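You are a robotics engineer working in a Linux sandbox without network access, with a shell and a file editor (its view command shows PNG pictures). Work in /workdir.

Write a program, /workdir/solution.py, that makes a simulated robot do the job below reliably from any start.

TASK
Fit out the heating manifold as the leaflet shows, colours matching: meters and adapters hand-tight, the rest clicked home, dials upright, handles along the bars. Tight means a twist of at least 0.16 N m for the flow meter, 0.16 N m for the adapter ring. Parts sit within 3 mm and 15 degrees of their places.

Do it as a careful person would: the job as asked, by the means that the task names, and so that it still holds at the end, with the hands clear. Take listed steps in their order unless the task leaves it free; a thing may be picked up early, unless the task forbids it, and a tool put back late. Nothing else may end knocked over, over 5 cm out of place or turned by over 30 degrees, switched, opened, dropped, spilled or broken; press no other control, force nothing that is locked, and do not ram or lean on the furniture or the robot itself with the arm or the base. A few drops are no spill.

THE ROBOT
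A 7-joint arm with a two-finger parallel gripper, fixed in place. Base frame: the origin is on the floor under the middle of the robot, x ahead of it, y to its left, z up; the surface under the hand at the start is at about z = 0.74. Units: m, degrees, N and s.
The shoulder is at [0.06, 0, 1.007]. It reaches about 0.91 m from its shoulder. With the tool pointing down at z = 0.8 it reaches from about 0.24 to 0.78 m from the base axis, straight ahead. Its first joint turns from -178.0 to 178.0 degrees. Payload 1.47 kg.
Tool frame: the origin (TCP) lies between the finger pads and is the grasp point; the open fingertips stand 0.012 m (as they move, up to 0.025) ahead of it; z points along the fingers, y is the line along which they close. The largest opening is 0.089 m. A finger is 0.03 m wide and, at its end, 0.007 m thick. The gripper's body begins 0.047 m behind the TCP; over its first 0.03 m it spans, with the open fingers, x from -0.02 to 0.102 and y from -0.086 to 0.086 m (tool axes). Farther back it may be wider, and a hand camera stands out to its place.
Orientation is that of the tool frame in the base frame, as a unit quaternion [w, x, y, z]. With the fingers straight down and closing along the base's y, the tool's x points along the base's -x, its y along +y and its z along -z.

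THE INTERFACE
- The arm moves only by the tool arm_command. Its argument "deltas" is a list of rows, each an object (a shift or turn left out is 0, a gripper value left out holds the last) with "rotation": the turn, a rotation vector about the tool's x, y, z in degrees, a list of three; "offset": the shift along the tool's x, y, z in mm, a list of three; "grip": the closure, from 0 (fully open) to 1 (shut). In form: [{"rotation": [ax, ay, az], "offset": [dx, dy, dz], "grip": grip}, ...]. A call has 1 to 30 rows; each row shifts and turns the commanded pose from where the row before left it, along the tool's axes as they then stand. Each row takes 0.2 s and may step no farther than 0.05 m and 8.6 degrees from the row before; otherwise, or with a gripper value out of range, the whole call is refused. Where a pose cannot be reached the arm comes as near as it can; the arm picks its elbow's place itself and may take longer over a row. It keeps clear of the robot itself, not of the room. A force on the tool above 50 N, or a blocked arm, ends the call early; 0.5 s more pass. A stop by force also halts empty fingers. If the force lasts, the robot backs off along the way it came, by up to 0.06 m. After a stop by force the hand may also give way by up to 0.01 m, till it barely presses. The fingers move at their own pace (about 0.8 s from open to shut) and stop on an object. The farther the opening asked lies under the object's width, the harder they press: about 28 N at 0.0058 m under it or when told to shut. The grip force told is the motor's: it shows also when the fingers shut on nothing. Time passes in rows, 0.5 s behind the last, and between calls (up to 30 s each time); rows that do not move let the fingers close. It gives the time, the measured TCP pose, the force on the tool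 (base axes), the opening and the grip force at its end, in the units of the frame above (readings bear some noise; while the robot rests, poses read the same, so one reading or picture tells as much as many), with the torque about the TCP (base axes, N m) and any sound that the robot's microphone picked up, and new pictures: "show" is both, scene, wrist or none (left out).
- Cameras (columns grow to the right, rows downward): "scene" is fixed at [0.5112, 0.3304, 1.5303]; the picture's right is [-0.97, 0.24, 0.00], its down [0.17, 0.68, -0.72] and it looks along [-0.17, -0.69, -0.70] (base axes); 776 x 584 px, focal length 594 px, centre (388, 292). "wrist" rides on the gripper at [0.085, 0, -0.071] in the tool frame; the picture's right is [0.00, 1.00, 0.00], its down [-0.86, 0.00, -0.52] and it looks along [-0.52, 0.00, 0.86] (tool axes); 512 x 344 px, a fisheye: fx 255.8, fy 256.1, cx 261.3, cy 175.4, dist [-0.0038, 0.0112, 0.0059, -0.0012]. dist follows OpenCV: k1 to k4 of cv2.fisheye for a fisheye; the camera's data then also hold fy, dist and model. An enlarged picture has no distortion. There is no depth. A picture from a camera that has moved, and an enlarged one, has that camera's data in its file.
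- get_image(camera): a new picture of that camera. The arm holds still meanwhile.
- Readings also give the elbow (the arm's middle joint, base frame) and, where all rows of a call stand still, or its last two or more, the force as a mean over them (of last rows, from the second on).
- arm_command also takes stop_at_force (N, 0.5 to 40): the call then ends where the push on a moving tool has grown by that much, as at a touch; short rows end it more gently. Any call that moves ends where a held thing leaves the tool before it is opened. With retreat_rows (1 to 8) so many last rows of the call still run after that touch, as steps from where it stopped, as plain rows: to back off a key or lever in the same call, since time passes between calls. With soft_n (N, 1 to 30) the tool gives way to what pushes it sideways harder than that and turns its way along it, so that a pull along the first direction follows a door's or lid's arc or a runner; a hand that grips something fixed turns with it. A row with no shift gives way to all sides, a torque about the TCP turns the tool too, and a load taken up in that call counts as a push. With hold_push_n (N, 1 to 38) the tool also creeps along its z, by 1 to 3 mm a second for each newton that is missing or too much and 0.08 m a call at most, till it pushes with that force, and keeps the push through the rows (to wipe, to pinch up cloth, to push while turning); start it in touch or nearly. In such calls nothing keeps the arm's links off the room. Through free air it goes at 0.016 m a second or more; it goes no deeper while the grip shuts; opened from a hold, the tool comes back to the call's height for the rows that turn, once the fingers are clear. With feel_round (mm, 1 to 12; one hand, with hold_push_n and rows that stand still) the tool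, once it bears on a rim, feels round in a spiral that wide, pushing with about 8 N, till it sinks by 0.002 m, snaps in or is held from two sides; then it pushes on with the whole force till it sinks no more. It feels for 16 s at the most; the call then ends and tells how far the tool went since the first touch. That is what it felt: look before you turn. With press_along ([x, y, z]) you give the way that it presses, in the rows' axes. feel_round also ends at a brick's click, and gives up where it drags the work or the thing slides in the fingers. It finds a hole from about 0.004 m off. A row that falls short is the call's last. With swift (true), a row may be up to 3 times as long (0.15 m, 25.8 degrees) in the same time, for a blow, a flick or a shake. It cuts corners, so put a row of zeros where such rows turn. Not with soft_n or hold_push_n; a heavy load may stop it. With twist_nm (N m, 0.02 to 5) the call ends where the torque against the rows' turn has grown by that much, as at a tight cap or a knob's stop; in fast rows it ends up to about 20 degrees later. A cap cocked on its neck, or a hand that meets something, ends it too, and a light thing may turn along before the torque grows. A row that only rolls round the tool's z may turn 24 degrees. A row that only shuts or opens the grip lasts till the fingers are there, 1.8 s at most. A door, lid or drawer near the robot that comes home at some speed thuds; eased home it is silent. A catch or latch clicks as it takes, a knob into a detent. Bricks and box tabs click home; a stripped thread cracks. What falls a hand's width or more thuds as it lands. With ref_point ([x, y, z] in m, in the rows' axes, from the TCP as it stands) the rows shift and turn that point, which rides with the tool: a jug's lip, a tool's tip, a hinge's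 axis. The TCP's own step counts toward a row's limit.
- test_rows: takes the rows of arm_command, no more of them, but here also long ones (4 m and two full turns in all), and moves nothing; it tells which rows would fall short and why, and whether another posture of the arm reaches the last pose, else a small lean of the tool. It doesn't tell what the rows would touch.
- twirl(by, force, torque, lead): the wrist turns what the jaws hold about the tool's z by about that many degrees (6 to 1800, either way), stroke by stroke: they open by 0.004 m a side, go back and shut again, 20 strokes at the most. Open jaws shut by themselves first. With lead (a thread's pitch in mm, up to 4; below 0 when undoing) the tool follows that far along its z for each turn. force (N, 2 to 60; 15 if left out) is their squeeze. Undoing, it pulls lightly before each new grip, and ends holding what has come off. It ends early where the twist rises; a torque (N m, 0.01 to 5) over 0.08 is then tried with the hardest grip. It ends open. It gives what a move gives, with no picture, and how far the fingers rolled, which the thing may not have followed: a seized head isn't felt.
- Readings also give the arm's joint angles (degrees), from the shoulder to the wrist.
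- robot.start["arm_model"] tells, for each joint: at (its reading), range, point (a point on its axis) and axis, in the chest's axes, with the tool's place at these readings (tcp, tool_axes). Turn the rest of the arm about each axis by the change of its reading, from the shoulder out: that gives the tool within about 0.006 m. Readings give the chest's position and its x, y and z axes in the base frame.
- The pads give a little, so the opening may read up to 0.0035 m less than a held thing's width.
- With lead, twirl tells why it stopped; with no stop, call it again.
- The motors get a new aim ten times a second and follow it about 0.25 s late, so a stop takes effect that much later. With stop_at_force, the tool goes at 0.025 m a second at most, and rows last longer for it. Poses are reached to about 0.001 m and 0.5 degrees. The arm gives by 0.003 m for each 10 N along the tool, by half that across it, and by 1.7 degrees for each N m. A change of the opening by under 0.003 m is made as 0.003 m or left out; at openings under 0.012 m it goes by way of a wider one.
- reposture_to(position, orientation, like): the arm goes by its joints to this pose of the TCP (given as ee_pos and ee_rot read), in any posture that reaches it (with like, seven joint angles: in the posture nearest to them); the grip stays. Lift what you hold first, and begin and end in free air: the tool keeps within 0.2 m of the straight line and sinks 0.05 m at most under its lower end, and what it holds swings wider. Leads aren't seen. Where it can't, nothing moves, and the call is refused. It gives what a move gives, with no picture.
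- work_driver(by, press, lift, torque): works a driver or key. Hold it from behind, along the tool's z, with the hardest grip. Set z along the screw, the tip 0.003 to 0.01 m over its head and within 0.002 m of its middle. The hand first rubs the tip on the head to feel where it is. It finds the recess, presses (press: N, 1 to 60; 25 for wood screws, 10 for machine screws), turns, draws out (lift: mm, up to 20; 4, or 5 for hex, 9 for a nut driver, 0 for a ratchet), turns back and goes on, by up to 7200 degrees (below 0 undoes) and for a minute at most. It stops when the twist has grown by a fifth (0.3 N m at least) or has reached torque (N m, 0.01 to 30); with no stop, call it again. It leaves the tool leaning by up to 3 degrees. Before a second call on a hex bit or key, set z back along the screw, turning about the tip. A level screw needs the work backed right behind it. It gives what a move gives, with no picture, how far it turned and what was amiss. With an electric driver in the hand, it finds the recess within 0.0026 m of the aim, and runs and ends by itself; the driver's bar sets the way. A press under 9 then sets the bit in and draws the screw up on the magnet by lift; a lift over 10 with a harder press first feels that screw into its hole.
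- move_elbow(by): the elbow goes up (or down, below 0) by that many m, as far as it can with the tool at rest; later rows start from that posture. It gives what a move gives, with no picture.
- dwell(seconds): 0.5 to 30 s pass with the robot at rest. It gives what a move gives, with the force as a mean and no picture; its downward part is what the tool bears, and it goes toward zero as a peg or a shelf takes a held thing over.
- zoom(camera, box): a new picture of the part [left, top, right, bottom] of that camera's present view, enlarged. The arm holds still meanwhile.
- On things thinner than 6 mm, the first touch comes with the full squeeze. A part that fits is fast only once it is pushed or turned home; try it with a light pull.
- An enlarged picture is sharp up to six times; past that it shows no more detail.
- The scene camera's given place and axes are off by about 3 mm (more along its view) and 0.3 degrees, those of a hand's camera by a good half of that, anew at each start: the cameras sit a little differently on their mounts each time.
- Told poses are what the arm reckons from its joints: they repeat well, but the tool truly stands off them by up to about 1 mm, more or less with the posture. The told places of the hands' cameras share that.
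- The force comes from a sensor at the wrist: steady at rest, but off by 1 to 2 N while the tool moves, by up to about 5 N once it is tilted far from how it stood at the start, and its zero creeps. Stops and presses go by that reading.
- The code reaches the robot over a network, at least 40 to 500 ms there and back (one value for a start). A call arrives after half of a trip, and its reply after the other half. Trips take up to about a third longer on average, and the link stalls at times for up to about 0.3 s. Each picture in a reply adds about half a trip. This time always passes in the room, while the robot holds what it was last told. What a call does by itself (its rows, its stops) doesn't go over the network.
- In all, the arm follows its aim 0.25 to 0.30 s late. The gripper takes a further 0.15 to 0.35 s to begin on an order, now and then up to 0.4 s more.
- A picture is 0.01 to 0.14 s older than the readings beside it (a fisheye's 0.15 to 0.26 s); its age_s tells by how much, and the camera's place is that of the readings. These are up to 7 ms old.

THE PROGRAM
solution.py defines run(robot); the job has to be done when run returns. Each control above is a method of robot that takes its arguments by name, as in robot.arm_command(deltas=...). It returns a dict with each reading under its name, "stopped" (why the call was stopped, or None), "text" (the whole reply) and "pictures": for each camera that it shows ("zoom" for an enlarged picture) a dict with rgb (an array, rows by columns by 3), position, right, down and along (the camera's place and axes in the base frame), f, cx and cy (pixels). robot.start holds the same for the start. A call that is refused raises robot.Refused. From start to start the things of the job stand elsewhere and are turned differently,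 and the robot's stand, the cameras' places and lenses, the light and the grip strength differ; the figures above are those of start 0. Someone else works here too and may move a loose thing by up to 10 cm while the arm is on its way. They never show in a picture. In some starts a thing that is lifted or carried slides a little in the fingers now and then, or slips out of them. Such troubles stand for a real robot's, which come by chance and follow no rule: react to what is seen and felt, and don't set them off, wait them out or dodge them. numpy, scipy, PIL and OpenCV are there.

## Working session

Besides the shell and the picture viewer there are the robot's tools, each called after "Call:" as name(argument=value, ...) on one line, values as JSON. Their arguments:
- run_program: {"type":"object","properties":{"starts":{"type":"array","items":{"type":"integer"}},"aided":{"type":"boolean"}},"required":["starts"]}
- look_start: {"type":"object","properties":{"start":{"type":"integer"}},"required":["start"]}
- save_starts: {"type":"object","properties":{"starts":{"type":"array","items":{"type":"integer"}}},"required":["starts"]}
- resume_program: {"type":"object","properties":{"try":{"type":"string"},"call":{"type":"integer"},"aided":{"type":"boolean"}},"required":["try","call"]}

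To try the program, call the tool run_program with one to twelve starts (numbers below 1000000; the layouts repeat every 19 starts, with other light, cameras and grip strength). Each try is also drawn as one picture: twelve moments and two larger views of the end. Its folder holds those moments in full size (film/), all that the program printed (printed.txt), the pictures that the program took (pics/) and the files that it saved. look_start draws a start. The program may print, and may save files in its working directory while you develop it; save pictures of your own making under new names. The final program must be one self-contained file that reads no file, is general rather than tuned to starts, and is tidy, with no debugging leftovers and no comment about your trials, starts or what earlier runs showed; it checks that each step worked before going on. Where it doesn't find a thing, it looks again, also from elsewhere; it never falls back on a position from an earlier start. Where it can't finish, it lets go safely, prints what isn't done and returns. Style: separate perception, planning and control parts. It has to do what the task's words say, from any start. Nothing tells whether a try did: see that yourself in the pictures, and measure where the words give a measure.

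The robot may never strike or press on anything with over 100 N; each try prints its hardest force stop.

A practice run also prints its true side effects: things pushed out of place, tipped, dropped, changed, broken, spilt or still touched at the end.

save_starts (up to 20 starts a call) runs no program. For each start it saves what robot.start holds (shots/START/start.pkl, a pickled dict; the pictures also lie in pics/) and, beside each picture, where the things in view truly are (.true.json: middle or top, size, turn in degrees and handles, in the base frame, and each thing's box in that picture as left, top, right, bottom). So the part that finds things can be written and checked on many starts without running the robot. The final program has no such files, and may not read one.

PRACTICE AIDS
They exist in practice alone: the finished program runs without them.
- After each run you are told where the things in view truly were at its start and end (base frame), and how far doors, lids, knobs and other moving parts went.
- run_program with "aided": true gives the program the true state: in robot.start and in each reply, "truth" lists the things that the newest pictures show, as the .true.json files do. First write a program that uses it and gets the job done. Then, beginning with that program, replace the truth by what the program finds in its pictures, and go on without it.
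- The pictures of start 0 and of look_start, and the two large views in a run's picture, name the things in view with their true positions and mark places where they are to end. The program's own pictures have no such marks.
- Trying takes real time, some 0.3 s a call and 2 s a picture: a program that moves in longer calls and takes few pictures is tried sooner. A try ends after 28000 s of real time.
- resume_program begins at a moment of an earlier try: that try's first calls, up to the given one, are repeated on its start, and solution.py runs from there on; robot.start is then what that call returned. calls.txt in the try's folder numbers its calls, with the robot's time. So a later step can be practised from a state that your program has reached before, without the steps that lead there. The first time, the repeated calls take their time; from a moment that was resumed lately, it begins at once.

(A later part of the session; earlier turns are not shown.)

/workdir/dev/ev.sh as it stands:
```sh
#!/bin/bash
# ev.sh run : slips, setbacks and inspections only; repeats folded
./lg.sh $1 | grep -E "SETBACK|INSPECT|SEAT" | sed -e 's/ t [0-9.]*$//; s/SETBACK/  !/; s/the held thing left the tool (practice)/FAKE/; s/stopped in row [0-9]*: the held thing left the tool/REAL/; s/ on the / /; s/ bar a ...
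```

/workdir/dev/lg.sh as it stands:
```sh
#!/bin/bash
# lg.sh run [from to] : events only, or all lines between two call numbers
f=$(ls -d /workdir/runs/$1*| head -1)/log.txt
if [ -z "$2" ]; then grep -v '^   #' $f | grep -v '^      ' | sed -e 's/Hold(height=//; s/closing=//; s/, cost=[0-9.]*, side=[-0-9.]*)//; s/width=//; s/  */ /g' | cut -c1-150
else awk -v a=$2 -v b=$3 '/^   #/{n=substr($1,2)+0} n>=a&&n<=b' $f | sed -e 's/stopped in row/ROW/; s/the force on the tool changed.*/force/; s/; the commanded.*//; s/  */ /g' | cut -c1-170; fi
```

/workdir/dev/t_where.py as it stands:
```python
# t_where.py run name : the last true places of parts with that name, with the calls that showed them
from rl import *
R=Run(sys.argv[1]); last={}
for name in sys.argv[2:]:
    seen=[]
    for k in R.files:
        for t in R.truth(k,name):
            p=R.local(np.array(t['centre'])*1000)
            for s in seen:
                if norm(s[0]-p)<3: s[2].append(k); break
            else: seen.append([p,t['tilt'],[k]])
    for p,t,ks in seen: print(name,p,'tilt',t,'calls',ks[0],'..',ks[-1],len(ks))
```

Call:
run_program(starts=[50,51,52,53,54,55,56,57,58,59,60,61], aided=true)

```text
start 50: the program ran to its end; ended at 2759 s after 1335 calls; force stops 0; side effects: none; picture: runs/022_start50/film.png
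truly, at the start (base frame, m): flow meter middle [0.603, -0.252, 0.752], turned -149.0 degrees; locking collar middle [0.47, 0.047, 0.748], turned -115.0 degrees; adapter ring middle [0.444, -0.047, 0.749], turned -121.0 degrees; green actuator middle [0.403, 0.492, 0.765], turned 56.0 degrees; flow meter middle [0.34, -0.202, 0.752], turned -134.0 degrees; locking collar middle [0.749, -0.184, 0.748], turned -33.0 degrees; adapter ring middle [0.545, -0.239, 0.749], turned 158.0 degrees; orange actuator middle [0.774, 0.178, 0.765], turned 77.0 degrees; flow meter middle [0.694, -0.05, 0.752], turned 9.0 degrees; locking collar middle [0.532, -0.112, 0.748], turned 133.0 degrees; adapter ring middle [0.78, -0.341, 0.749], turned -102.0 degrees; purple actuator middle [0.472, 0.343, 0.765], turned 82.0 degrees; air vent middle [0.766, -0.235, 0.756], turned -1.0 degrees; red thermometer middle [0.617, 0.448, 0.756], turned -72.0 degrees; red valve handle middle [0.417, 0.149, 0.749], turned 110.0 degrees; blue thermometer middle [0.68, 0.077, 0.756], turned 77.0 degrees
truly, at the end (base frame, m): locking collar middle [0.638, 0.07, 0.844], turned -92.0 degrees; green actuator middle [0.548, 0.132, 0.827], turned 18.0 degrees; locking collar middle [0.638, 0.132, 0.844], turned -37.0 degrees; orange actuator middle [0.548, 0.07, 0.827], turned 155.0 degrees; flow meter middle [0.638, 0.132, 0.858], turned -111.0 degrees; purple actuator middle [0.548, 0.008, 0.827], turned 22.0 degrees; red thermometer middle [0.638, 0.182, 0.842], turned -91.0 degrees; red valve handle middle [0.638, 0.235, 0.844], turned -91.0 degrees; blue thermometer middle [0.548, 0.182, 0.81], turned -87.0 degrees; blue valve handle middle [0.548, 0.235, 0.812], turned -90.0 degrees; manifold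 leaflet middle [0.941, 0.084, 0.873], turned -98.0 degrees
done 17/17, setbacks 19, cpu 323 s

start 51: the program ran to its end; ended at 1860 s after 983 calls; force stops 0; side effects: none; picture: runs/022_start51/film.png
truly, at the start (base frame, m): flow meter middle [0.711, -0.395, 0.752], turned -133.0 degrees; locking collar middle [0.431, -0.26, 0.748], turned 64.0 degrees; adapter ring middle [0.663, -0.465, 0.749], turned 81.0 degrees; green actuator middle [0.407, 0.253, 0.765], turned 4.0 degrees; flow meter middle [0.741, 0.012, 0.752], turned -136.0 degrees; locking collar middle [0.724, -0.202, 0.748], turned 125.0 degrees; adapter ring middle [0.596, -0.347, 0.749], turned -47.0 degrees; orange actuator middle [0.584, 0.429, 0.765], turned -95.0 degrees; flow meter middle [0.512, -0.377, 0.752], turned 118.0 degrees; locking collar middle [0.37, -0.405, 0.748], turned 116.0 degrees; adapter ring middle [0.596, -0.421, 0.749], turned 62.0 degrees; purple actuator middle [0.53, 0.288, 0.765], turned 43.0 degrees; air vent middle [0.549, -0.513, 0.756], turned -142.0 degrees; red thermometer middle [0.349, -0.017, 0.756], turned 111.0 degrees; red valve handle middle [0.787, 0.151, 0.749], turned 146.0 degrees; blue thermometer middle [0.692, 0.21, 0.756], turned -62.0 degrees
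truly, at the end (base frame, m): locking collar middle [0.638, -0.08, 0.844], turned 107.0 degrees; adapter ring middle [0.548, -0.142, 0.802], turned 100.0 degrees; green actuator middle [0.548, -0.018, 0.827], turned -11.0 degrees; flow meter middle [0.638, -0.018, 0.858], turned -39.0 degrees; locking collar middle [0.638, -0.018, 0.844], turned 148.0 degrees; adapter ring middle [0.548, -0.018, 0.802], turned 2.0 degrees; orange actuator middle [0.548, -0.08, 0.827], turned 150.0 degrees; flow meter middle [0.638, -0.08, 0.858], turned 57.0 degrees; adapter ring middle [0.548, -0.08, 0.802], turned -79.0 degrees; purple actuator middle [0.548, -0.142, 0.827], turned 28.0 degrees; red thermometer middle [0.638, 0.032, 0.842], turned -89.0 degrees; red valve handle middle [0.638, 0.085, 0.844], turned 90.0 degrees; blue thermometer middle [0.548, 0.032, 0.81], turned -91.0 degrees; blue valve handle middle [0.548, 0.085, 0.812], turned -90.0 degrees; manifold leaflet middle [0.934, -0.093, 0.873], turned -91.0 degrees
done 17/17, setbacks 3, cpu 191 s

start 52: the program ran to its end; ended at 2196 s after 1101 calls; force stops 0; side effects: none; picture: runs/022_start52/film.png
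truly, at the start (base frame, m): flow meter middle [0.435, 0.091, 0.752], turned 107.0 degrees; locking collar middle [0.35, -0.253, 0.748], turned 120.0 degrees; adapter ring middle [0.449, -0.304, 0.749], turned 52.0 degrees; green actuator middle [0.757, 0.177, 0.765], turned 97.0 degrees; flow meter middle [0.831, -0.265, 0.752], turned -94.0 degrees; locking collar middle [0.41, -0.094, 0.748], turned -92.0 degrees; adapter ring middle [0.553, -0.381, 0.749], turned -86.0 degrees; orange actuator middle [0.539, 0.296, 0.765], turned 167.0 degrees; flow meter middle [0.496, -0.151, 0.752], turned -148.0 degrees; locking collar middle [0.634, -0.465, 0.748], turned 79.0 degrees; adapter ring middle [0.372, -0.178, 0.749], turned 49.0 degrees; purple actuator middle [0.5, 0.198, 0.765], turned 52.0 degrees; air vent middle [0.761, -0.034, 0.756], turned 29.0 degrees; red thermometer middle [0.627, 0.49, 0.756], turned -13.0 degrees; red valve handle middle [0.367, 0.144, 0.749], turned -101.0 degrees; blue thermometer middle [0.774, 0.066, 0.756], turned 164.0 degrees
truly, at the end (base frame, m): flow meter middle [0.638, 0.032, 0.858], turned 156.0 degrees; locking collar middle [0.638, -0.03, 0.844], turned 163.0 degrees; adapter ring middle [0.548, -0.03, 0.802], turned -86.0 degrees; green actuator middle [0.548, 0.032, 0.827], turned 41.0 degrees; locking collar middle [0.638, 0.032, 0.844], turned -154.0 degrees; adapter ring middle [0.548, -0.092, 0.802], turned 23.0 degrees; orange actuator middle [0.548, -0.03, 0.827], turned 117.0 degrees; flow meter middle [0.638, -0.03, 0.858], turned -177.0 degrees; adapter ring middle [0.548, 0.032, 0.802], turned -140.0 degrees; purple actuator middle [0.548, -0.092, 0.827], turned 8.0 degrees; air vent middle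 [0.638, -0.154, 0.854], turned 76.0 degrees; red thermometer middle [0.638, 0.082, 0.842], turned -91.0 degrees; red valve handle middle [0.638, 0.135, 0.844], turned -90.0 degrees; blue thermometer middle [0.548, 0.082, 0.81], turned -84.0 degrees; blue valve handle middle [0.548, 0.135, 0.812], turned -89.0 degrees; manifold leaflet middle [0.941, 0.021, 0.873], turned -82.0 degrees
done 17/17, setbacks 2, cpu 223 s

start 53: the program ran to its end; ended at 1952 s after 968 calls; force stops 0; side effects: none; picture: runs/022_start53/film.png
truly, at the start (base frame, m): flow meter middle [0.448, 0.055, 0.752], turned -44.0 degrees; locking collar middle [0.675, -0.42, 0.748], turned -119.0 degrees; adapter ring middle [0.392, -0.195, 0.749], turned 157.0 degrees; green actuator middle [0.38, -0.004, 0.765], turned 111.0 degrees; flow meter middle [0.756, -0.189, 0.752], turned 50.0 degrees; locking collar middle [0.736, -0.132, 0.748], turned 3.0 degrees; adapter ring middle [0.777, -0.354, 0.749], turned -51.0 degrees; orange actuator middle [0.744, 0.094, 0.765], turned 61.0 degrees; flow meter middle [0.766, -0.271, 0.752], turned 39.0 degrees; locking collar middle [0.463, -0.244, 0.748], turned 162.0 degrees; adapter ring middle [0.499, -0.413, 0.749], turned 173.0 degrees; purple actuator middle [0.509, 0.286, 0.765], turned 86.0 degrees; air vent middle [0.603, -0.431, 0.756], turned 47.0 degrees; red thermometer middle [0.734, -0.071, 0.756], turned -14.0 degrees; red valve handle middle [0.749, 0.0, 0.749], turned -5.0 degrees; blue thermometer middle [0.662, 0.272, 0.756], turned -131.0 degrees
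truly, at the end (base frame, m): locking collar middle [0.638, -0.08, 0.844], turned -11.0 degrees; adapter ring middle [0.548, -0.018, 0.802], turned -16.0 degrees; green actuator middle [0.548, -0.018, 0.827], turned 61.0 degrees; flow meter middle [0.638, -0.018, 0.858], turned -153.0 degrees; adapter ring middle [0.548, -0.142, 0.802], turned -128.0 degrees; orange actuator middle [0.548, -0.08, 0.827], turned -24.0 degrees; flow meter middle [0.638, -0.08, 0.858], turned 120.0 degrees; locking collar middle [0.638, -0.018, 0.844], turned -164.0 degrees; adapter ring middle [0.548, -0.08, 0.802], turned 47.0 degrees; purple actuator middle [0.548, -0.142, 0.827], turned 71.0 degrees; air vent middle [0.638, -0.204, 0.854], turned 49.0 degrees; red thermometer middle [0.638, 0.032, 0.842], turned -94.0 degrees; red valve handle middle [0.638, 0.085, 0.844], turned -90.0 degrees; blue thermometer middle [0.548, 0.032, 0.81], turned -88.0 degrees; blue valve handle middle [0.548, 0.085, 0.812], turned 90.0 degrees; manifold leaflet middle [0.916, -0.088, 0.873], turned -87.0 degrees
done 17/17, setbacks 4, cpu 176 s

start 54: the program ran to its end; ended at 2107 s after 976 calls; force stops 0; side effects: none; picture: runs/022_start54/film.png
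truly, at the start (base frame, m): flow meter middle [0.462, -0.142, 0.752], turned 142.0 degrees; locking collar middle [0.761, -0.342, 0.748], turned -114.0 degrees; adapter ring middle [0.561, -0.504, 0.749], turned 68.0 degrees; green actuator middle [0.697, 0.124, 0.765], turned 73.0 degrees; flow meter middle [0.638, -0.314, 0.752], turned 22.0 degrees; locking collar middle [0.459, -0.012, 0.748], turned -179.0 degrees; adapter ring middle [0.375, -0.441, 0.749], turned 179.0 degrees; orange actuator middle [0.748, 0.198, 0.765], turned 178.0 degrees; flow meter middle [0.698, -0.095, 0.752], turned -4.0 degrees; locking collar middle [0.434, -0.325, 0.748], turned -17.0 degrees; adapter ring middle [0.778, -0.45, 0.749], turned -128.0 degrees; purple actuator middle [0.593, 0.361, 0.765], turned 119.0 degrees; air vent middle [0.759, -0.088, 0.756], turned 137.0 degrees; red thermometer middle [0.633, 0.465, 0.756], turned -124.0 degrees; red valve handle middle [0.372, 0.288, 0.749], turned 164.0 degrees; blue thermometer middle [0.402, 0.102, 0.756], turned 11.0 degrees
truly, at the end (base frame, m): locking collar middle [0.638, -0.03, 0.844], turned -52.0 degrees; adapter ring middle [0.548, -0.03, 0.802], turned -11.0 degrees; green actuator middle [0.548, 0.032, 0.827], turned 74.0 degrees; flow meter middle [0.638, -0.03, 0.858], turned 157.0 degrees; locking collar middle [0.638, 0.032, 0.844], turned 139.0 degrees; adapter ring middle [0.548, 0.032, 0.802], turned -104.0 degrees; orange actuator middle [0.548, -0.03, 0.827], turned 92.0 degrees; flow meter middle [0.638, 0.032, 0.858], turned 63.0 degrees; adapter ring middle [0.548, -0.092, 0.802], turned -154.0 degrees; purple actuator middle [0.548, -0.092, 0.827], turned 24.0 degrees; red thermometer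 middle [0.638, 0.082, 0.842], turned -94.0 degrees; red valve handle middle [0.638, 0.135, 0.844], turned -90.0 degrees; blue thermometer middle [0.548, 0.082, 0.81], turned -91.0 degrees; blue valve handle middle [0.548, 0.135, 0.812], turned -90.0 degrees; manifold leaflet middle [0.919, -0.002, 0.873], turned -85.0 degrees
done 17/17, setbacks 0, cpu 177 s

start 55: the program ran to its end; ended at 2082 s after 1018 calls; force stops 0; side effects: none; picture: runs/022_start55/film.png
truly, at the start (base frame, m): flow meter middle [0.389, 0.102, 0.752], turned -137.0 degrees; locking collar middle [0.586, -0.129, 0.748], turned 129.0 degrees; adapter ring middle [0.489, -0.244, 0.749], turned -136.0 degrees; green actuator middle [0.57, 0.629, 0.765], turned -66.0 degrees; flow meter middle [0.487, 0.025, 0.756], turned -149.0 degrees; locking collar middle [0.383, -0.048, 0.748], turned -22.0 degrees; adapter ring middle [0.707, -0.2, 0.749], turned -179.0 degrees; orange actuator middle [0.76, 0.249, 0.765], turned 105.0 degrees; flow meter middle [0.306, -0.012, 0.752], turned 168.0 degrees; locking collar middle [0.725, 0.023, 0.748], turned -116.0 degrees; adapter ring middle [0.747, -0.112, 0.749], turned -117.0 degrees; purple actuator middle [0.587, 0.486, 0.765], turned -6.0 degrees; air vent middle [0.747, 0.186, 0.756], turned -6.0 degrees; red thermometer middle [0.488, 0.13, 0.756], turned 95.0 degrees; red valve handle middle [0.446, 0.205, 0.749], turned -47.0 degrees; blue thermometer middle [0.479, 0.491, 0.756], turned -118.0 degrees
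truly, at the end (base frame, m): flow meter middle [0.638, 0.17, 0.858], turned 121.0 degrees; locking collar middle [0.638, 0.17, 0.844], turned 134.0 degrees; green actuator middle [0.548, 0.232, 0.827], turned -159.0 degrees; flow meter middle [0.638, 0.232, 0.858], turned -5.0 degrees; adapter ring middle [0.548, 0.17, 0.802], turned -120.0 degrees; orange actuator middle [0.548, 0.17, 0.827], turned 128.0 degrees; locking collar middle [0.638, 0.232, 0.844], turned -120.0 degrees; purple actuator middle [0.548, 0.108, 0.827], turned 4.0 degrees; red thermometer middle [0.638, 0.282, 0.842], turned -91.0 degrees; red valve handle middle [0.638, 0.335, 0.844], turned -90.0 degrees; blue thermometer middle [0.548, 0.282, 0.81], turned -92.0 degrees; blue valve handle middle [0.548, 0.335, 0.812], turned 90.0 degrees; manifold leaflet middle [0.942, 0.128, 0.873], turned -97.0 degrees
done 17/17, setbacks 3, cpu 207 s

start 56: the program ran to its end; ended at 1925 s after 907 calls; force stops 0; side effects: none; picture: runs/022_start56/film.png
truly, at the start (base frame, m): flow meter middle [0.659, -0.257, 0.752], turned 174.0 degrees; locking collar middle [0.542, -0.289, 0.748], turned 41.0 degrees; adapter ring middle [0.587, -0.374, 0.749], turned -76.0 degrees; green actuator middle [0.468, 0.417, 0.765], turned -155.0 degrees; flow meter middle [0.739, 0.121, 0.752], turned -151.0 degrees; locking collar middle [0.731, -0.116, 0.748], turned -33.0 degrees; adapter ring middle [0.406, -0.121, 0.749], turned -128.0 degrees; orange actuator middle [0.443, 0.186, 0.765], turned 36.0 degrees; flow meter middle [0.747, 0.014, 0.752], turned 11.0 degrees; locking collar middle [0.687, -0.344, 0.748], turned 25.0 degrees; adapter ring middle [0.733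, -0.274, 0.749], turned 26.0 degrees; purple actuator middle [0.423, 0.309, 0.765], turned 127.0 degrees; air vent middle [0.829, -0.31, 0.756], turned -9.0 degrees; red thermometer middle [0.673, 0.332, 0.756], turned -168.0 degrees; red valve handle middle [0.796, 0.399, 0.749], turned 61.0 degrees; blue thermometer middle [0.452, 0.089, 0.756], turned 60.0 degrees
truly, at the end (base frame, m): flow meter middle [0.638, -0.042, 0.858], turned 130.0 degrees; locking collar middle [0.638, 0.02, 0.844], turned 68.0 degrees; adapter ring middle [0.548, -0.042, 0.802], turned 42.0 degrees; green actuator middle [0.548, 0.082, 0.827], turned 150.0 degrees; flow meter middle [0.638, 0.082, 0.858], turned -24.0 degrees; locking collar middle [0.638, 0.082, 0.844], turned -44.0 degrees; adapter ring middle [0.548, 0.082, 0.802], turned 35.0 degrees; orange actuator middle [0.548, 0.02, 0.827], turned 1.0 degrees; flow meter middle [0.638, 0.02, 0.858], turned 80.0 degrees; locking collar middle [0.638, -0.042, 0.844], turned 5.0 degrees; adapter ring middle [0.548, 0.02, 0.802], turned -25.0 degrees; purple actuator middle [0.548, -0.042, 0.827], turned 57.0 degrees; air vent middle [0.638, -0.104, 0.854], turned 39.0 degrees; red thermometer middle [0.638, 0.132, 0.842], turned -86.0 degrees; red valve handle middle [0.638, 0.185, 0.844], turned 90.0 degrees; blue thermometer middle [0.548, 0.132, 0.81], turned -87.0 degrees
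done 17/17, setbacks 1, cpu 145 s

start 57: the program ran to its end; ended at 2015 s after 988 calls; force stops 0; side effects: none; picture: runs/022_start57/film.png
truly, at the start (base frame, m): flow meter middle [0.196, -0.77, 0.752], turned 109.0 degrees; locking collar middle [0.281, -0.748, 0.748], turned 11.0 degrees; adapter ring middle [0.216, -0.391, 0.749], turned 58.0 degrees; green actuator middle [0.636, -0.408, 0.765], turned -110.0 degrees; flow meter middle [0.486, -0.498, 0.757], turned -14.0 degrees; locking collar middle [0.235, -0.713, 0.748], turned 142.0 degrees; adapter ring middle [0.091, -0.542, 0.749], turned -93.0 degrees; orange actuator middle [0.463, -0.036, 0.765], turned 33.0 degrees; flow meter middle [0.236, -0.529, 0.752], turned 43.0 degrees; locking collar middle [0.152, -0.425, 0.748], turned -159.0 degrees; adapter ring middle [0.048, -0.686, 0.749], turned 25.0 degrees; purple actuator middle [0.688, -0.229, 0.765], turned -58.0 degrees; air vent middle [0.567, -0.453, 0.756], turned -2.0 degrees; red thermometer middle [0.591, -0.081, 0.756], turned -60.0 degrees; red valve handle middle [0.432, -0.259, 0.749], turned -159.0 degrees; blue thermometer middle [0.738, -0.163, 0.756], turned -171.0 degrees
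truly, at the end (base frame, m): flow meter middle [0.386, -0.516, 0.858], turned -85.0 degrees; locking collar middle [0.43, -0.472, 0.844], turned 87.0 degrees; adapter ring middle [0.41, -0.365, 0.802], turned 173.0 degrees; green actuator middle [0.41, -0.365, 0.827], turned 161.0 degrees; flow meter middle [0.474, -0.428, 0.858], turned 75.0 degrees; locking collar middle [0.474, -0.428, 0.844], turned 141.0 degrees; adapter ring middle [0.366, -0.409, 0.802], turned 138.0 degrees; orange actuator middle [0.366, -0.409, 0.827], turned -2.0 degrees; flow meter middle [0.43, -0.472, 0.858], turned -143.0 degrees; locking collar middle [0.386, -0.516, 0.844], turned -159.0 degrees; adapter ring middle [0.323, -0.452, 0.802], turned 154.0 degrees; purple actuator middle [0.323, -0.452, 0.827], turned -135.0 degrees; air vent middle [0.342, -0.56, 0.854], turned -5.0 degrees; red thermometer middle [0.509, -0.393, 0.842], turned -134.0 degrees; red valve handle middle [0.547, -0.356, 0.844], turned -136.0 degrees; blue thermometer middle [0.445, -0.329, 0.81], turned -136.0 degrees
done 16/17, setbacks 17, cpu 243 s

start 58: the program ran to its end; ended at 2003 s after 984 calls; force stops 0; side effects: none; picture: runs/022_start58/film.png
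truly, at the start (base frame, m): flow meter middle [0.444, -0.11, 0.752], turned 94.0 degrees; locking collar middle [0.743, -0.343, 0.748], turned 62.0 degrees; adapter ring middle [0.592, -0.508, 0.749], turned -122.0 degrees; green actuator middle [0.456, 0.036, 0.765], turned -58.0 degrees; flow meter middle [0.479, -0.502, 0.752], turned -177.0 degrees; locking collar middle [0.79, -0.409, 0.748], turned -137.0 degrees; adapter ring middle [0.735, -0.124, 0.749], turned -157.0 degrees; orange actuator middle [0.523, 0.274, 0.765], turned 25.0 degrees; flow meter middle [0.485, -0.224, 0.752], turned -156.0 degrees; locking collar middle [0.357, -0.361, 0.748], turned 161.0 degrees; adapter ring middle [0.355, -0.155, 0.749], turned -179.0 degrees; purple actuator middle [0.417, 0.268, 0.765], turned -90.0 degrees; air vent middle [0.765, -0.301, 0.756], turned -60.0 degrees; red thermometer middle [0.762, 0.151, 0.756], turned 133.0 degrees; red valve handle middle [0.458, 0.438, 0.749], turned 119.0 degrees; blue thermometer middle [0.692, 0.299, 0.756], turned 125.0 degrees
truly, at the end (base frame, m): locking collar middle [0.638, 0.032, 0.844], turned 69.0 degrees; adapter ring middle [0.548, -0.092, 0.802], turned -102.0 degrees; green actuator middle [0.548, 0.032, 0.827], turned -28.0 degrees; flow meter middle [0.638, -0.03, 0.858], turned -13.0 degrees; locking collar middle [0.638, -0.03, 0.844], turned -62.0 degrees; orange actuator middle [0.548, -0.03, 0.827], turned -50.0 degrees; flow meter middle [0.638, 0.032, 0.858], turned 57.0 degrees; adapter ring middle [0.548, -0.03, 0.802], turned -163.0 degrees; purple actuator middle [0.548, -0.092, 0.827], turned -124.0 degrees; red thermometer middle [0.638, 0.082, 0.842], turned -86.0 degrees;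 red valve handle middle [0.638, 0.135, 0.844], turned 90.0 degrees; blue thermometer middle [0.548, 0.082, 0.81], turned -95.0 degrees; blue valve handle middle [0.548, 0.135, 0.812], turned -91.0 degrees; manifold leaflet middle [0.928, -0.005, 0.873], turned -96.0 degrees
done 17/17, setbacks 2, cpu 190 s

start 59: the program ran to its end; ended at 1990 s after 1003 calls; force stops 0; side effects: none; picture: runs/022_start59/film.png
truly, at the start (base frame, m): flow meter middle [0.492, -0.197, 0.752], turned -159.0 degrees; locking collar middle [0.684, -0.264, 0.748], turned 126.0 degrees; adapter ring middle [0.759, -0.083, 0.749], turned -166.0 degrees; green actuator middle [0.576, 0.427, 0.765], turned -95.0 degrees; flow meter middle [0.387, -0.275, 0.752], turned 28.0 degrees; locking collar middle [0.771, -0.149, 0.748], turned 155.0 degrees; adapter ring middle [0.772, -0.248, 0.749], turned 177.0 degrees; orange actuator middle [0.38, 0.197, 0.765], turned -139.0 degrees; flow meter middle [0.592, -0.162, 0.752], turned -127.0 degrees; locking collar middle [0.407, -0.08, 0.748], turned -13.0 degrees; adapter ring middle [0.535, -0.403, 0.749], turned -46.0 degrees; purple actuator middle [0.564, 0.318, 0.765], turned 117.0 degrees; air vent middle [0.713, -0.001, 0.756], turned 37.0 degrees; red thermometer middle [0.444, 0.055, 0.756], turned 78.0 degrees; red valve handle middle [0.731, 0.15, 0.749], turned 69.0 degrees; blue thermometer middle [0.496, 0.321, 0.756], turned 69.0 degrees
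truly, at the end (base frame, m): flow meter middle [0.638, 0.02, 0.858], turned -129.0 degrees; locking collar middle [0.638, 0.02, 0.844], turned 108.0 degrees; adapter ring middle [0.548, 0.082, 0.802], turned 51.0 degrees; green actuator middle [0.548, 0.082, 0.827], turned -150.0 degrees; flow meter middle [0.638, -0.042, 0.858], turned 114.0 degrees; locking collar middle [0.638, -0.042, 0.844], turned -175.0 degrees; adapter ring middle [0.548, 0.02, 0.802], turned -25.0 degrees; orange actuator middle [0.548, 0.02, 0.827], turned -134.0 degrees; flow meter middle [0.638, 0.082, 0.858], turned 11.0 degrees; locking collar middle [0.638, 0.082, 0.844], turned 9.0 degrees; adapter ring middle [0.548, -0.042, 0.802], turned -137.0 degrees; purple actuator middle [0.548, -0.042, 0.827], turned 107.0 degrees; air vent middle [0.638, -0.104, 0.854], turned 55.0 degrees; red thermometer middle [0.638, 0.132, 0.842], turned -85.0 degrees; red valve handle middle [0.638, 0.185, 0.844], turned -90.0 degrees; blue thermometer middle [0.548, 0.132, 0.81], turned -86.0 degrees
done 17/17, setbacks 1, cpu 208 s

start 60: the program ran to its end; ended at 1917 s after 982 calls; force stops 0; side effects: none; picture: runs/022_start60/film.png
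truly, at the start (base frame, m): flow meter middle [0.606, -0.321, 0.752], turned 172.0 degrees; locking collar middle [0.477, -0.16, 0.748], turned 4.0 degrees; adapter ring middle [0.476, -0.075, 0.749], turned 15.0 degrees; green actuator middle [0.583, 0.35, 0.765], turned -45.0 degrees; flow meter middle [0.532, 0.073, 0.752], turned -175.0 degrees; locking collar middle [0.776, -0.121, 0.748], turned 121.0 degrees; adapter ring middle [0.713, -0.289, 0.749], turned 133.0 degrees; orange actuator middle [0.41, 0.25, 0.765], turned -43.0 degrees; flow meter middle [0.784, -0.329, 0.752], turned -94.0 degrees; locking collar middle [0.752, -0.046, 0.748], turned -163.0 degrees; adapter ring middle [0.67, -0.418, 0.749], turned -151.0 degrees; purple actuator middle [0.784, 0.322, 0.765], turned 100.0 degrees; air vent middle [0.408, -0.163, 0.756], turned 15.0 degrees; red thermometer middle [0.741, 0.238, 0.756], turned -4.0 degrees; red valve handle middle [0.434, 0.46, 0.749], turned 124.0 degrees; blue thermometer middle [0.742, 0.445, 0.756], turned -152.0 degrees
truly, at the end (base frame, m): flow meter middle [0.688, 0.02, 0.858], turned 166.0 degrees; locking collar middle [0.688, 0.02, 0.844], turned -6.0 degrees; adapter ring middle [0.598, 0.082, 0.802], turned -174.0 degrees; green actuator middle [0.598, 0.082, 0.827], turned -95.0 degrees; flow meter middle [0.688, 0.082, 0.858], turned -9.0 degrees; locking collar middle [0.688, 0.082, 0.844], turned 100.0 degrees; adapter ring middle [0.598, 0.02, 0.802], turned -27.0 degrees; orange actuator middle [0.598, 0.02, 0.827], turned -104.0 degrees; adapter ring middle [0.598, -0.042, 0.802], turned -113.0 degrees; purple actuator middle [0.598, -0.042, 0.827], turned -11.0 degrees; red thermometer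 middle [0.688, 0.132, 0.842], turned -89.0 degrees; red valve handle middle [0.688, 0.185, 0.844], turned -90.0 degrees; blue thermometer middle [0.598, 0.132, 0.81], turned -93.0 degrees; blue valve handle middle [0.598, 0.185, 0.812], turned -90.0 degrees; manifold leaflet middle [0.95, 0.101, 0.873], turned -90.0 degrees
done 17/17, setbacks 2, cpu 258 s

start 61: the program ran to its end; ended at 2054 s after 956 calls; force stops 0; side effects: none; picture: runs/022_start61/film.png
truly, at the start (base frame, m): flow meter middle [0.702, -0.479, 0.752], turned 30.0 degrees; locking collar middle [0.468, -0.203, 0.748], turned -95.0 degrees; adapter ring middle [0.658, -0.39, 0.749], turned 82.0 degrees; green actuator middle [0.62, 0.309, 0.765], turned 140.0 degrees; flow meter middle [0.764, -0.273, 0.752], turned 98.0 degrees; locking collar middle [0.696, -0.152, 0.748], turned -102.0 degrees; adapter ring middle [0.42, -0.436, 0.749], turned -154.0 degrees; orange actuator middle [0.352, 0.154, 0.765], turned 119.0 degrees; flow meter middle [0.756, -0.013, 0.752], turned -51.0 degrees; locking collar middle [0.756, -0.103, 0.748], turned 118.0 degrees; adapter ring middle [0.536, -0.433, 0.749], turned 153.0 degrees; purple actuator middle [0.805, 0.229, 0.765], turned 133.0 degrees; air vent middle [0.569, -0.341, 0.756], turned 109.0 degrees; red thermometer middle [0.682, -0.078, 0.756], turned -49.0 degrees; red valve handle middle [0.708, 0.096, 0.749], turned -150.0 degrees; blue thermometer middle [0.664, 0.389, 0.756], turned 118.0 degrees
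truly, at the end (base frame, m): flow meter middle [0.638, -0.092, 0.858], turned 124.0 degrees; locking collar middle [0.638, -0.092, 0.844], turned -63.0 degrees; adapter ring middle [0.548, 0.032, 0.802], turned -148.0 degrees; green actuator middle [0.548, 0.032, 0.827], turned 74.0 degrees; flow meter middle [0.638, -0.03, 0.858], turned 133.0 degrees; locking collar middle [0.638, -0.03, 0.844], turned -104.0 degrees; adapter ring middle [0.548, -0.092, 0.802], turned -105.0 degrees; orange actuator middle [0.548, -0.03, 0.827], turned 89.0 degrees; flow meter middle [0.638, 0.032, 0.858], turned -115.0 degrees; locking collar middle [0.638, 0.032, 0.844], turned 133.0 degrees; adapter ring middle [0.548, -0.03, 0.802], turned 34.0 degrees; purple actuator middle [0.548, -0.092, 0.827], turned 139.0 degrees; air vent middle [0.638, -0.154, 0.854], turned -89.0 degrees; red thermometer middle [0.638, 0.082, 0.842], turned -90.0 degrees; red valve handle middle [0.638, 0.135, 0.844], turned -90.0 degrees; blue thermometer middle [0.548, 0.082, 0.81], turned -90.0 degrees
done 17/17, setbacks 0, cpu 200 s
```

```bash
cd /workdir/dev; for s in 50 51 52 53 55 56 57 58 59 60; do echo -n "== $s"; ./ev.sh 022_start$s 520; done
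```

```text
== 50
green actuator return -62 mm: ! the fingers did not close green actuator #601;
air vent flow 124 mm: ! REAL #709; ! REAL #754;
blue thermometer return -112 mm: ! the arm does not get there #862;
red handle flow -165 mm: ! the red handle has slid in the fingers #951;
blue handle return -165 mm: ! the blue handle has slid in the fingers #1048; ! the blue handle is not where it was #1075; ! the fingers did not close blue handle #1087; ! the fingers did not close blue handle #1100; ! the fingers did not close blue handle #1113; ! the fingers did not close blue handle #1126; ! the fingers did not close blue handle #1139; ! the fingers did not close blue handle #1164; ! the fingers did not close blue handle #1190; ! the fingers did not close blue handle #1207; ! the fingers did not 
== 51
flow meter flow 62 mm: ! the flow meter slipped out of the fingers #239;
adapter ring return -62 mm: ! REAL #396;
red handle flow -165 mm: ! REAL #857;
== 52
purple actuator return 62 mm: ! REAL #738; ! REAL #753;
== 53
flow meter flow -62 mm: ! REAL #70;
adapter ring return 62 mm: ! REAL #558;
red handle flow -165 mm: ! the hand met something on its way down to the red handle #829; ! the hand met something on its way down to the red handle #843;
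== 55
locking collar flow 62 mm: ! the fingers did not close locking collar #322;
air vent flow 124 mm: ! REAL #759;
blue handle return -165 mm: ! REAL #948;
== 56
red handle flow -165 mm: ! the fingers did not close red handle #793;
== 57
air vent flow 124 mm: ! REAL #743;
blue handle return -165 mm: ! REAL #909; ! there is no way to grasp the blue handle #914; ! there is no way to grasp the blue handle #918; ! there is no way to grasp the blue handle #922; ! there is no way to grasp the blue handle #926; ! there is no way to grasp the blue handle #930; ! there is no way to grasp the blue handle #938; ! there is no way to grasp the blue handle #946; ! there is no way to grasp the blue handle #954; ! there is no way to grasp the blue handle #958; ! there is no way to grasp the blue ha
== 58
flow meter flow -62 mm: ! REAL #68;
purple actuator return 62 mm: ! REAL #690;
== 59
locking collar flow 62 mm: ! the locking collar does not go onto its seat #408;
== 60
locking collar flow -62 mm: ! the arm does not get there #253;
purple actuator return 62 mm: ! REAL #676;
```

```bash
cd /workdir/dev; ./lg.sh 022_start57 896 916 | cut -c1-200; python3 t_where.py 022_start57 "blue handle"; echo; ./lg.sh 022_start50 | awk '/SEAT blue handle/{f=1} f' | grep -vE "^SEAT|refit" | cut -c1-170 | head -50
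```

```text
 #896 t1834 hold_=10 soft_=3 n=5 [-165.3 45.6 131.1] F [-1.6 0.8 8. ] Mz -0.01 w9.9 j7 105 
 #897 t1835 hold_=16 soft_=3 n=5 [-164.7 45.2 130.2] F [-3. 1.3 13.6] Mz -0.01 w9.9 j7 105 snap 
 push 10 clicked 14 N
 #898 t1837 hold_=1 soft_=3 n=5 [-164.8 45.1 130.2] F [ 2.8 -2.6 3.3] Mz 0.0 w9.9 j7 105 
 #899 t1838 n=1 g=18 [-165.2 43.5 128.8] F [ 1.5 -1.6 0.1] Mz -0.01 w18.2 j7 105 
 #900 t1840 n=4 [-164.7 44.3 179.8] F [ 0.3 -0.6 -0.6] Mz 0.0 w18.2 j7 104 
SEAT blue handle on the return bar at -165 mm call 900 t 1840.0
 #901 t1844 n=12 g=89 [-283.3 259.4 108.9] F [ 0.2 -0.7 -0.4] Mz 0.0 w88.4 j7 73 
 #902 t1846 n=2 [-280.9 260.1 109.7] F [ 0.2 -0.6 -0.3] Mz 0.0 w88.4 j7 74 
 #903 zoom
 sight blue handle [-264.3 286.2 9.3] lean 108 m0.67 moved 1.1 
 #904 t1850 n=2 g=33 [-283.3 260.1 108.7] F [ 0.3 -0.7 -0.3] Mz 0.0 w33.3 j7 82 
 #905 t1851 n=2 [-282.1 260.1 110.1] F [ 0.3 -0.5 -0.1] Mz -0.03 w33.3 j7 80 
 #906 t1856 stop_=5 n=21 [-281.2 260.5 29.3] F [ 0.1 -0.6 -0.1] Mz -0.02 w33.3 j7 85 
 #907 t1858 n=1 g=0 [-282.1 261. 29. ] F [ 0.2 -0.5 0.2] Mz 0.01 w16.5 j7 85 
 #908 zoom
 inhand first [ 4.5 0.2 0. 0. 0. -0.2] m0.45 lean 108 call 908
 took Hold(height=20.5, width=17, closing='z', dip=9.0, cost=3, side=21) tilt 52 lean 108 cost 18.6 open 33 call 908
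 #909 t1862 n=7 [-281.6 260.8 102.3] F [ 0.4 -0.7 -0.2] Mz -0.02 w0.0 j7 82 ROW 4: the held thing left the tool
SETBACK ROW 4: the held thing left the tool call 909
 #910 t1864 stop_=12 n=8 [-281.3 261. 132.1] F [ 0.2 -0.4 -0.3] Mz -0.02 w0.0 j7 80 
 #911 t1866 n=4 [-281.8 261.3 187.6] F [ 0.2 -0.5 -0.2] Mz -0.01 w0.0 j7 74 
 #912 t1868 n=8 g=89 [-267.4 208.7 233.9] F [ 0.1 -0.6 -0.2] Mz 0.03 w88.8 j7 5 
 #913 t1870 n=2 [-267.9 208.5 232.7] F [ 0.4 -0.1 0. ] Mz -0.01 w88.8 j7 6 
 #914 zoom
SEAT blue handle on the return bar at -165 mm call 914 t 1869.5
SETBACK there is no way to grasp the blue handle call 914
 #915 t1875 stop_=12 n=8 [-267.4 206.4 251.7] F [-0.1 -0.6 0.1] Mz 0.02 w88.8 j7 4 
 #916 t1877 n=3 g=89 [-254.6 156. 232.7] F [ 0.1 -0.7 -0.2] Mz 0.02 w88.8 j7 9 

 sight blue handle [-485. 68.9 9.4] lean 108 m0.65 moved 1.8 
 inhand first [ 0.5 -0.2 0.1 -0. -0. 0. ] m0.60 lean 108 call 1001
 took 21, 52, 'x', dip=7 tilt 48 lean 108 cost 15.3 open 68 call 1001
 inhand SLID [ 1.1 -0.3 -0.5 0. 7.7 -0.2] m0.66 lean 105 call 1005
 inhand m1.00 lean 99 call 1008
 sight blue handle [-325. -90.3 9.4] lean 108 m0.69 moved 0.5 
 inhand first [ 0.4 -0.2 -0. 0. 0. -0.1] m0.65 lean 108 call 1023
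 took 21, 52, 'x', dip=7 tilt 64 lean 0 cost 7.4 open 68 call 1023
 inhand SLID [ -0.3 -0. 1.6 0.1 -10.6 -0.2] m0.55 lean 8 call 1027
 inhand m1.00 lean 0 call 1030
 sight blue handle [-300.6 -150.1 14. ] lean 0 m0.56 moved 5.4 
 inhand first [-0.2 -0.8 0. 0. 0. 0. ] m0.79 lean 0 call 1044
 took 22, 10, 'y', dip=6 tilt 0 lean None cost -1.4 open 26 call 1044
 inhand SLID [ -6.9 0. 14.7 0. -39.6 0. ] m0.62 lean 40 call 1048
SETBACK the blue handle has slid in the fingers call 1048
 inhand SLID [ 7.9 0.2 -8. 0.1 -39.5 -0.1] m0.45 lean 40 call 1052
 inhand m1.00 lean 15 call 1055
 INSPECT None call 1064
SETBACK the blue handle is not where it was call 1075
 sight blue handle [-265.1 -134.3 14. ] lean 0 m0.57 moved 1.6 
SETBACK the fingers did not close on the blue handle call 1087
 sight blue handle [-268.2 -135.9 14. ] lean 0 m0.40 moved 3.9 
SETBACK the fingers did not close on the blue handle call 1100
 sight blue handle [-268.2 -136. 14. ] lean 0 m0.40 moved 3.6 
SETBACK the fingers did not close on the blue handle call 1113
 sight blue handle [-267.1 -135.8 14. ] lean 0 m0.57 moved 3.1 
SETBACK the fingers did not close on the blue handle call 1126
 sight blue handle [-264.9 -135.2 14. ] lean 0 m0.57 moved 0.9 
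SETBACK the fingers did not close on the blue handle call 1139
 sight blue handle [-262.5 -136.4 9.4] lean 108 m0.46 moved 5.2 
 sight blue handle [-263.2 -137.3 14. ] lean 0 m0.41 moved 4.7 
 sight blue handle [-262.9 -134.5 14. ] lean 0 m0.52 moved 2.9 
 sight blue handle [-262.4 -136.6 9.4] lean 108 m0.44 moved 5.0 
 sight blue handle [-263.3 -137.2 14. ] lean 0 m0.39 moved 4.7 
SETBACK the fingers did not close on the blue handle call 1164
 sight blue handle [-259.4 -136.9 9.4] lean 108 m0.46 moved 4.9 
 sight blue handle [-259.7 -138.1 14. ] lean 0 m0.40 moved 4.7 
 sight blue handle [-261. -136.2 14. ] lean 0 m0.57 moved 2.4 
 sight blue handle [-263.1 -137.8 14. ] lean 0 m0.45 moved 2.7 
SETBACK the fingers did not close on the blue handle call 1190
 sight blue handle [-260.7 -136.1 14. ] lean 0 m0.57 moved 0.4 
SETBACK the fingers did not close on the blue handle call 1207
 sight blue handle [-258.8 -136.8 9.4] lean 108 m0.45 moved 5.0 
 sight blue handle [-259.3 -138.2 14. ] lean 0 m0.40 moved 4.8 
 sight blue handle [-260.4 -136.5 14. ] lean 0 m0.57 moved 2.0 
 sight blue handle [-258.4 -137. 9.4] lean 108 m0.45 moved 5.0 
 sight blue handle [-259.1 -138.5 14. ] lean 0 m0.41 moved 4.8 
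SETBACK the fingers did not close on the blue handle call 1237
 sight blue handle [-255.2 -137.5 9.4] lean 108 m0.45 moved 5.0 
 sight blue handle [-255.8 -138.5 14. ] lean 0 m0.41 moved 4.7 
```

```bash
cd /workdir; ls; wc -l src/*.py; ls runs | tail -5; ls runs/022* | head -40
```

```text
dev
pics
runs
shots
solution.py
src
src_v1
src_v2
src_v3
start0
view
   281 src/a_geometry.py
   259 src/b_models.py
   603 src/c_perception.py
   501 src/d_planning.py
   122 src/e_control.py
   529 src/f_job.py
  2295 total
022_start57
022_start58
022_start59
022_start60
022_start61
runs/022_start50:
calls.txt
film
film.png
log.pkl
log.txt
pics
printed.txt
solution.py

runs/022_start51:
calls.txt
film
film.png
log.pkl
log.txt
pics
printed.txt
solution.py

runs/022_start52:
calls.txt
film
film.png
log.pkl
log.txt
pics
printed.txt
solution.py

runs/022_start53:
calls.txt
film
film.png
log.pkl
log.txt
pics
printed.txt
solution.py
```

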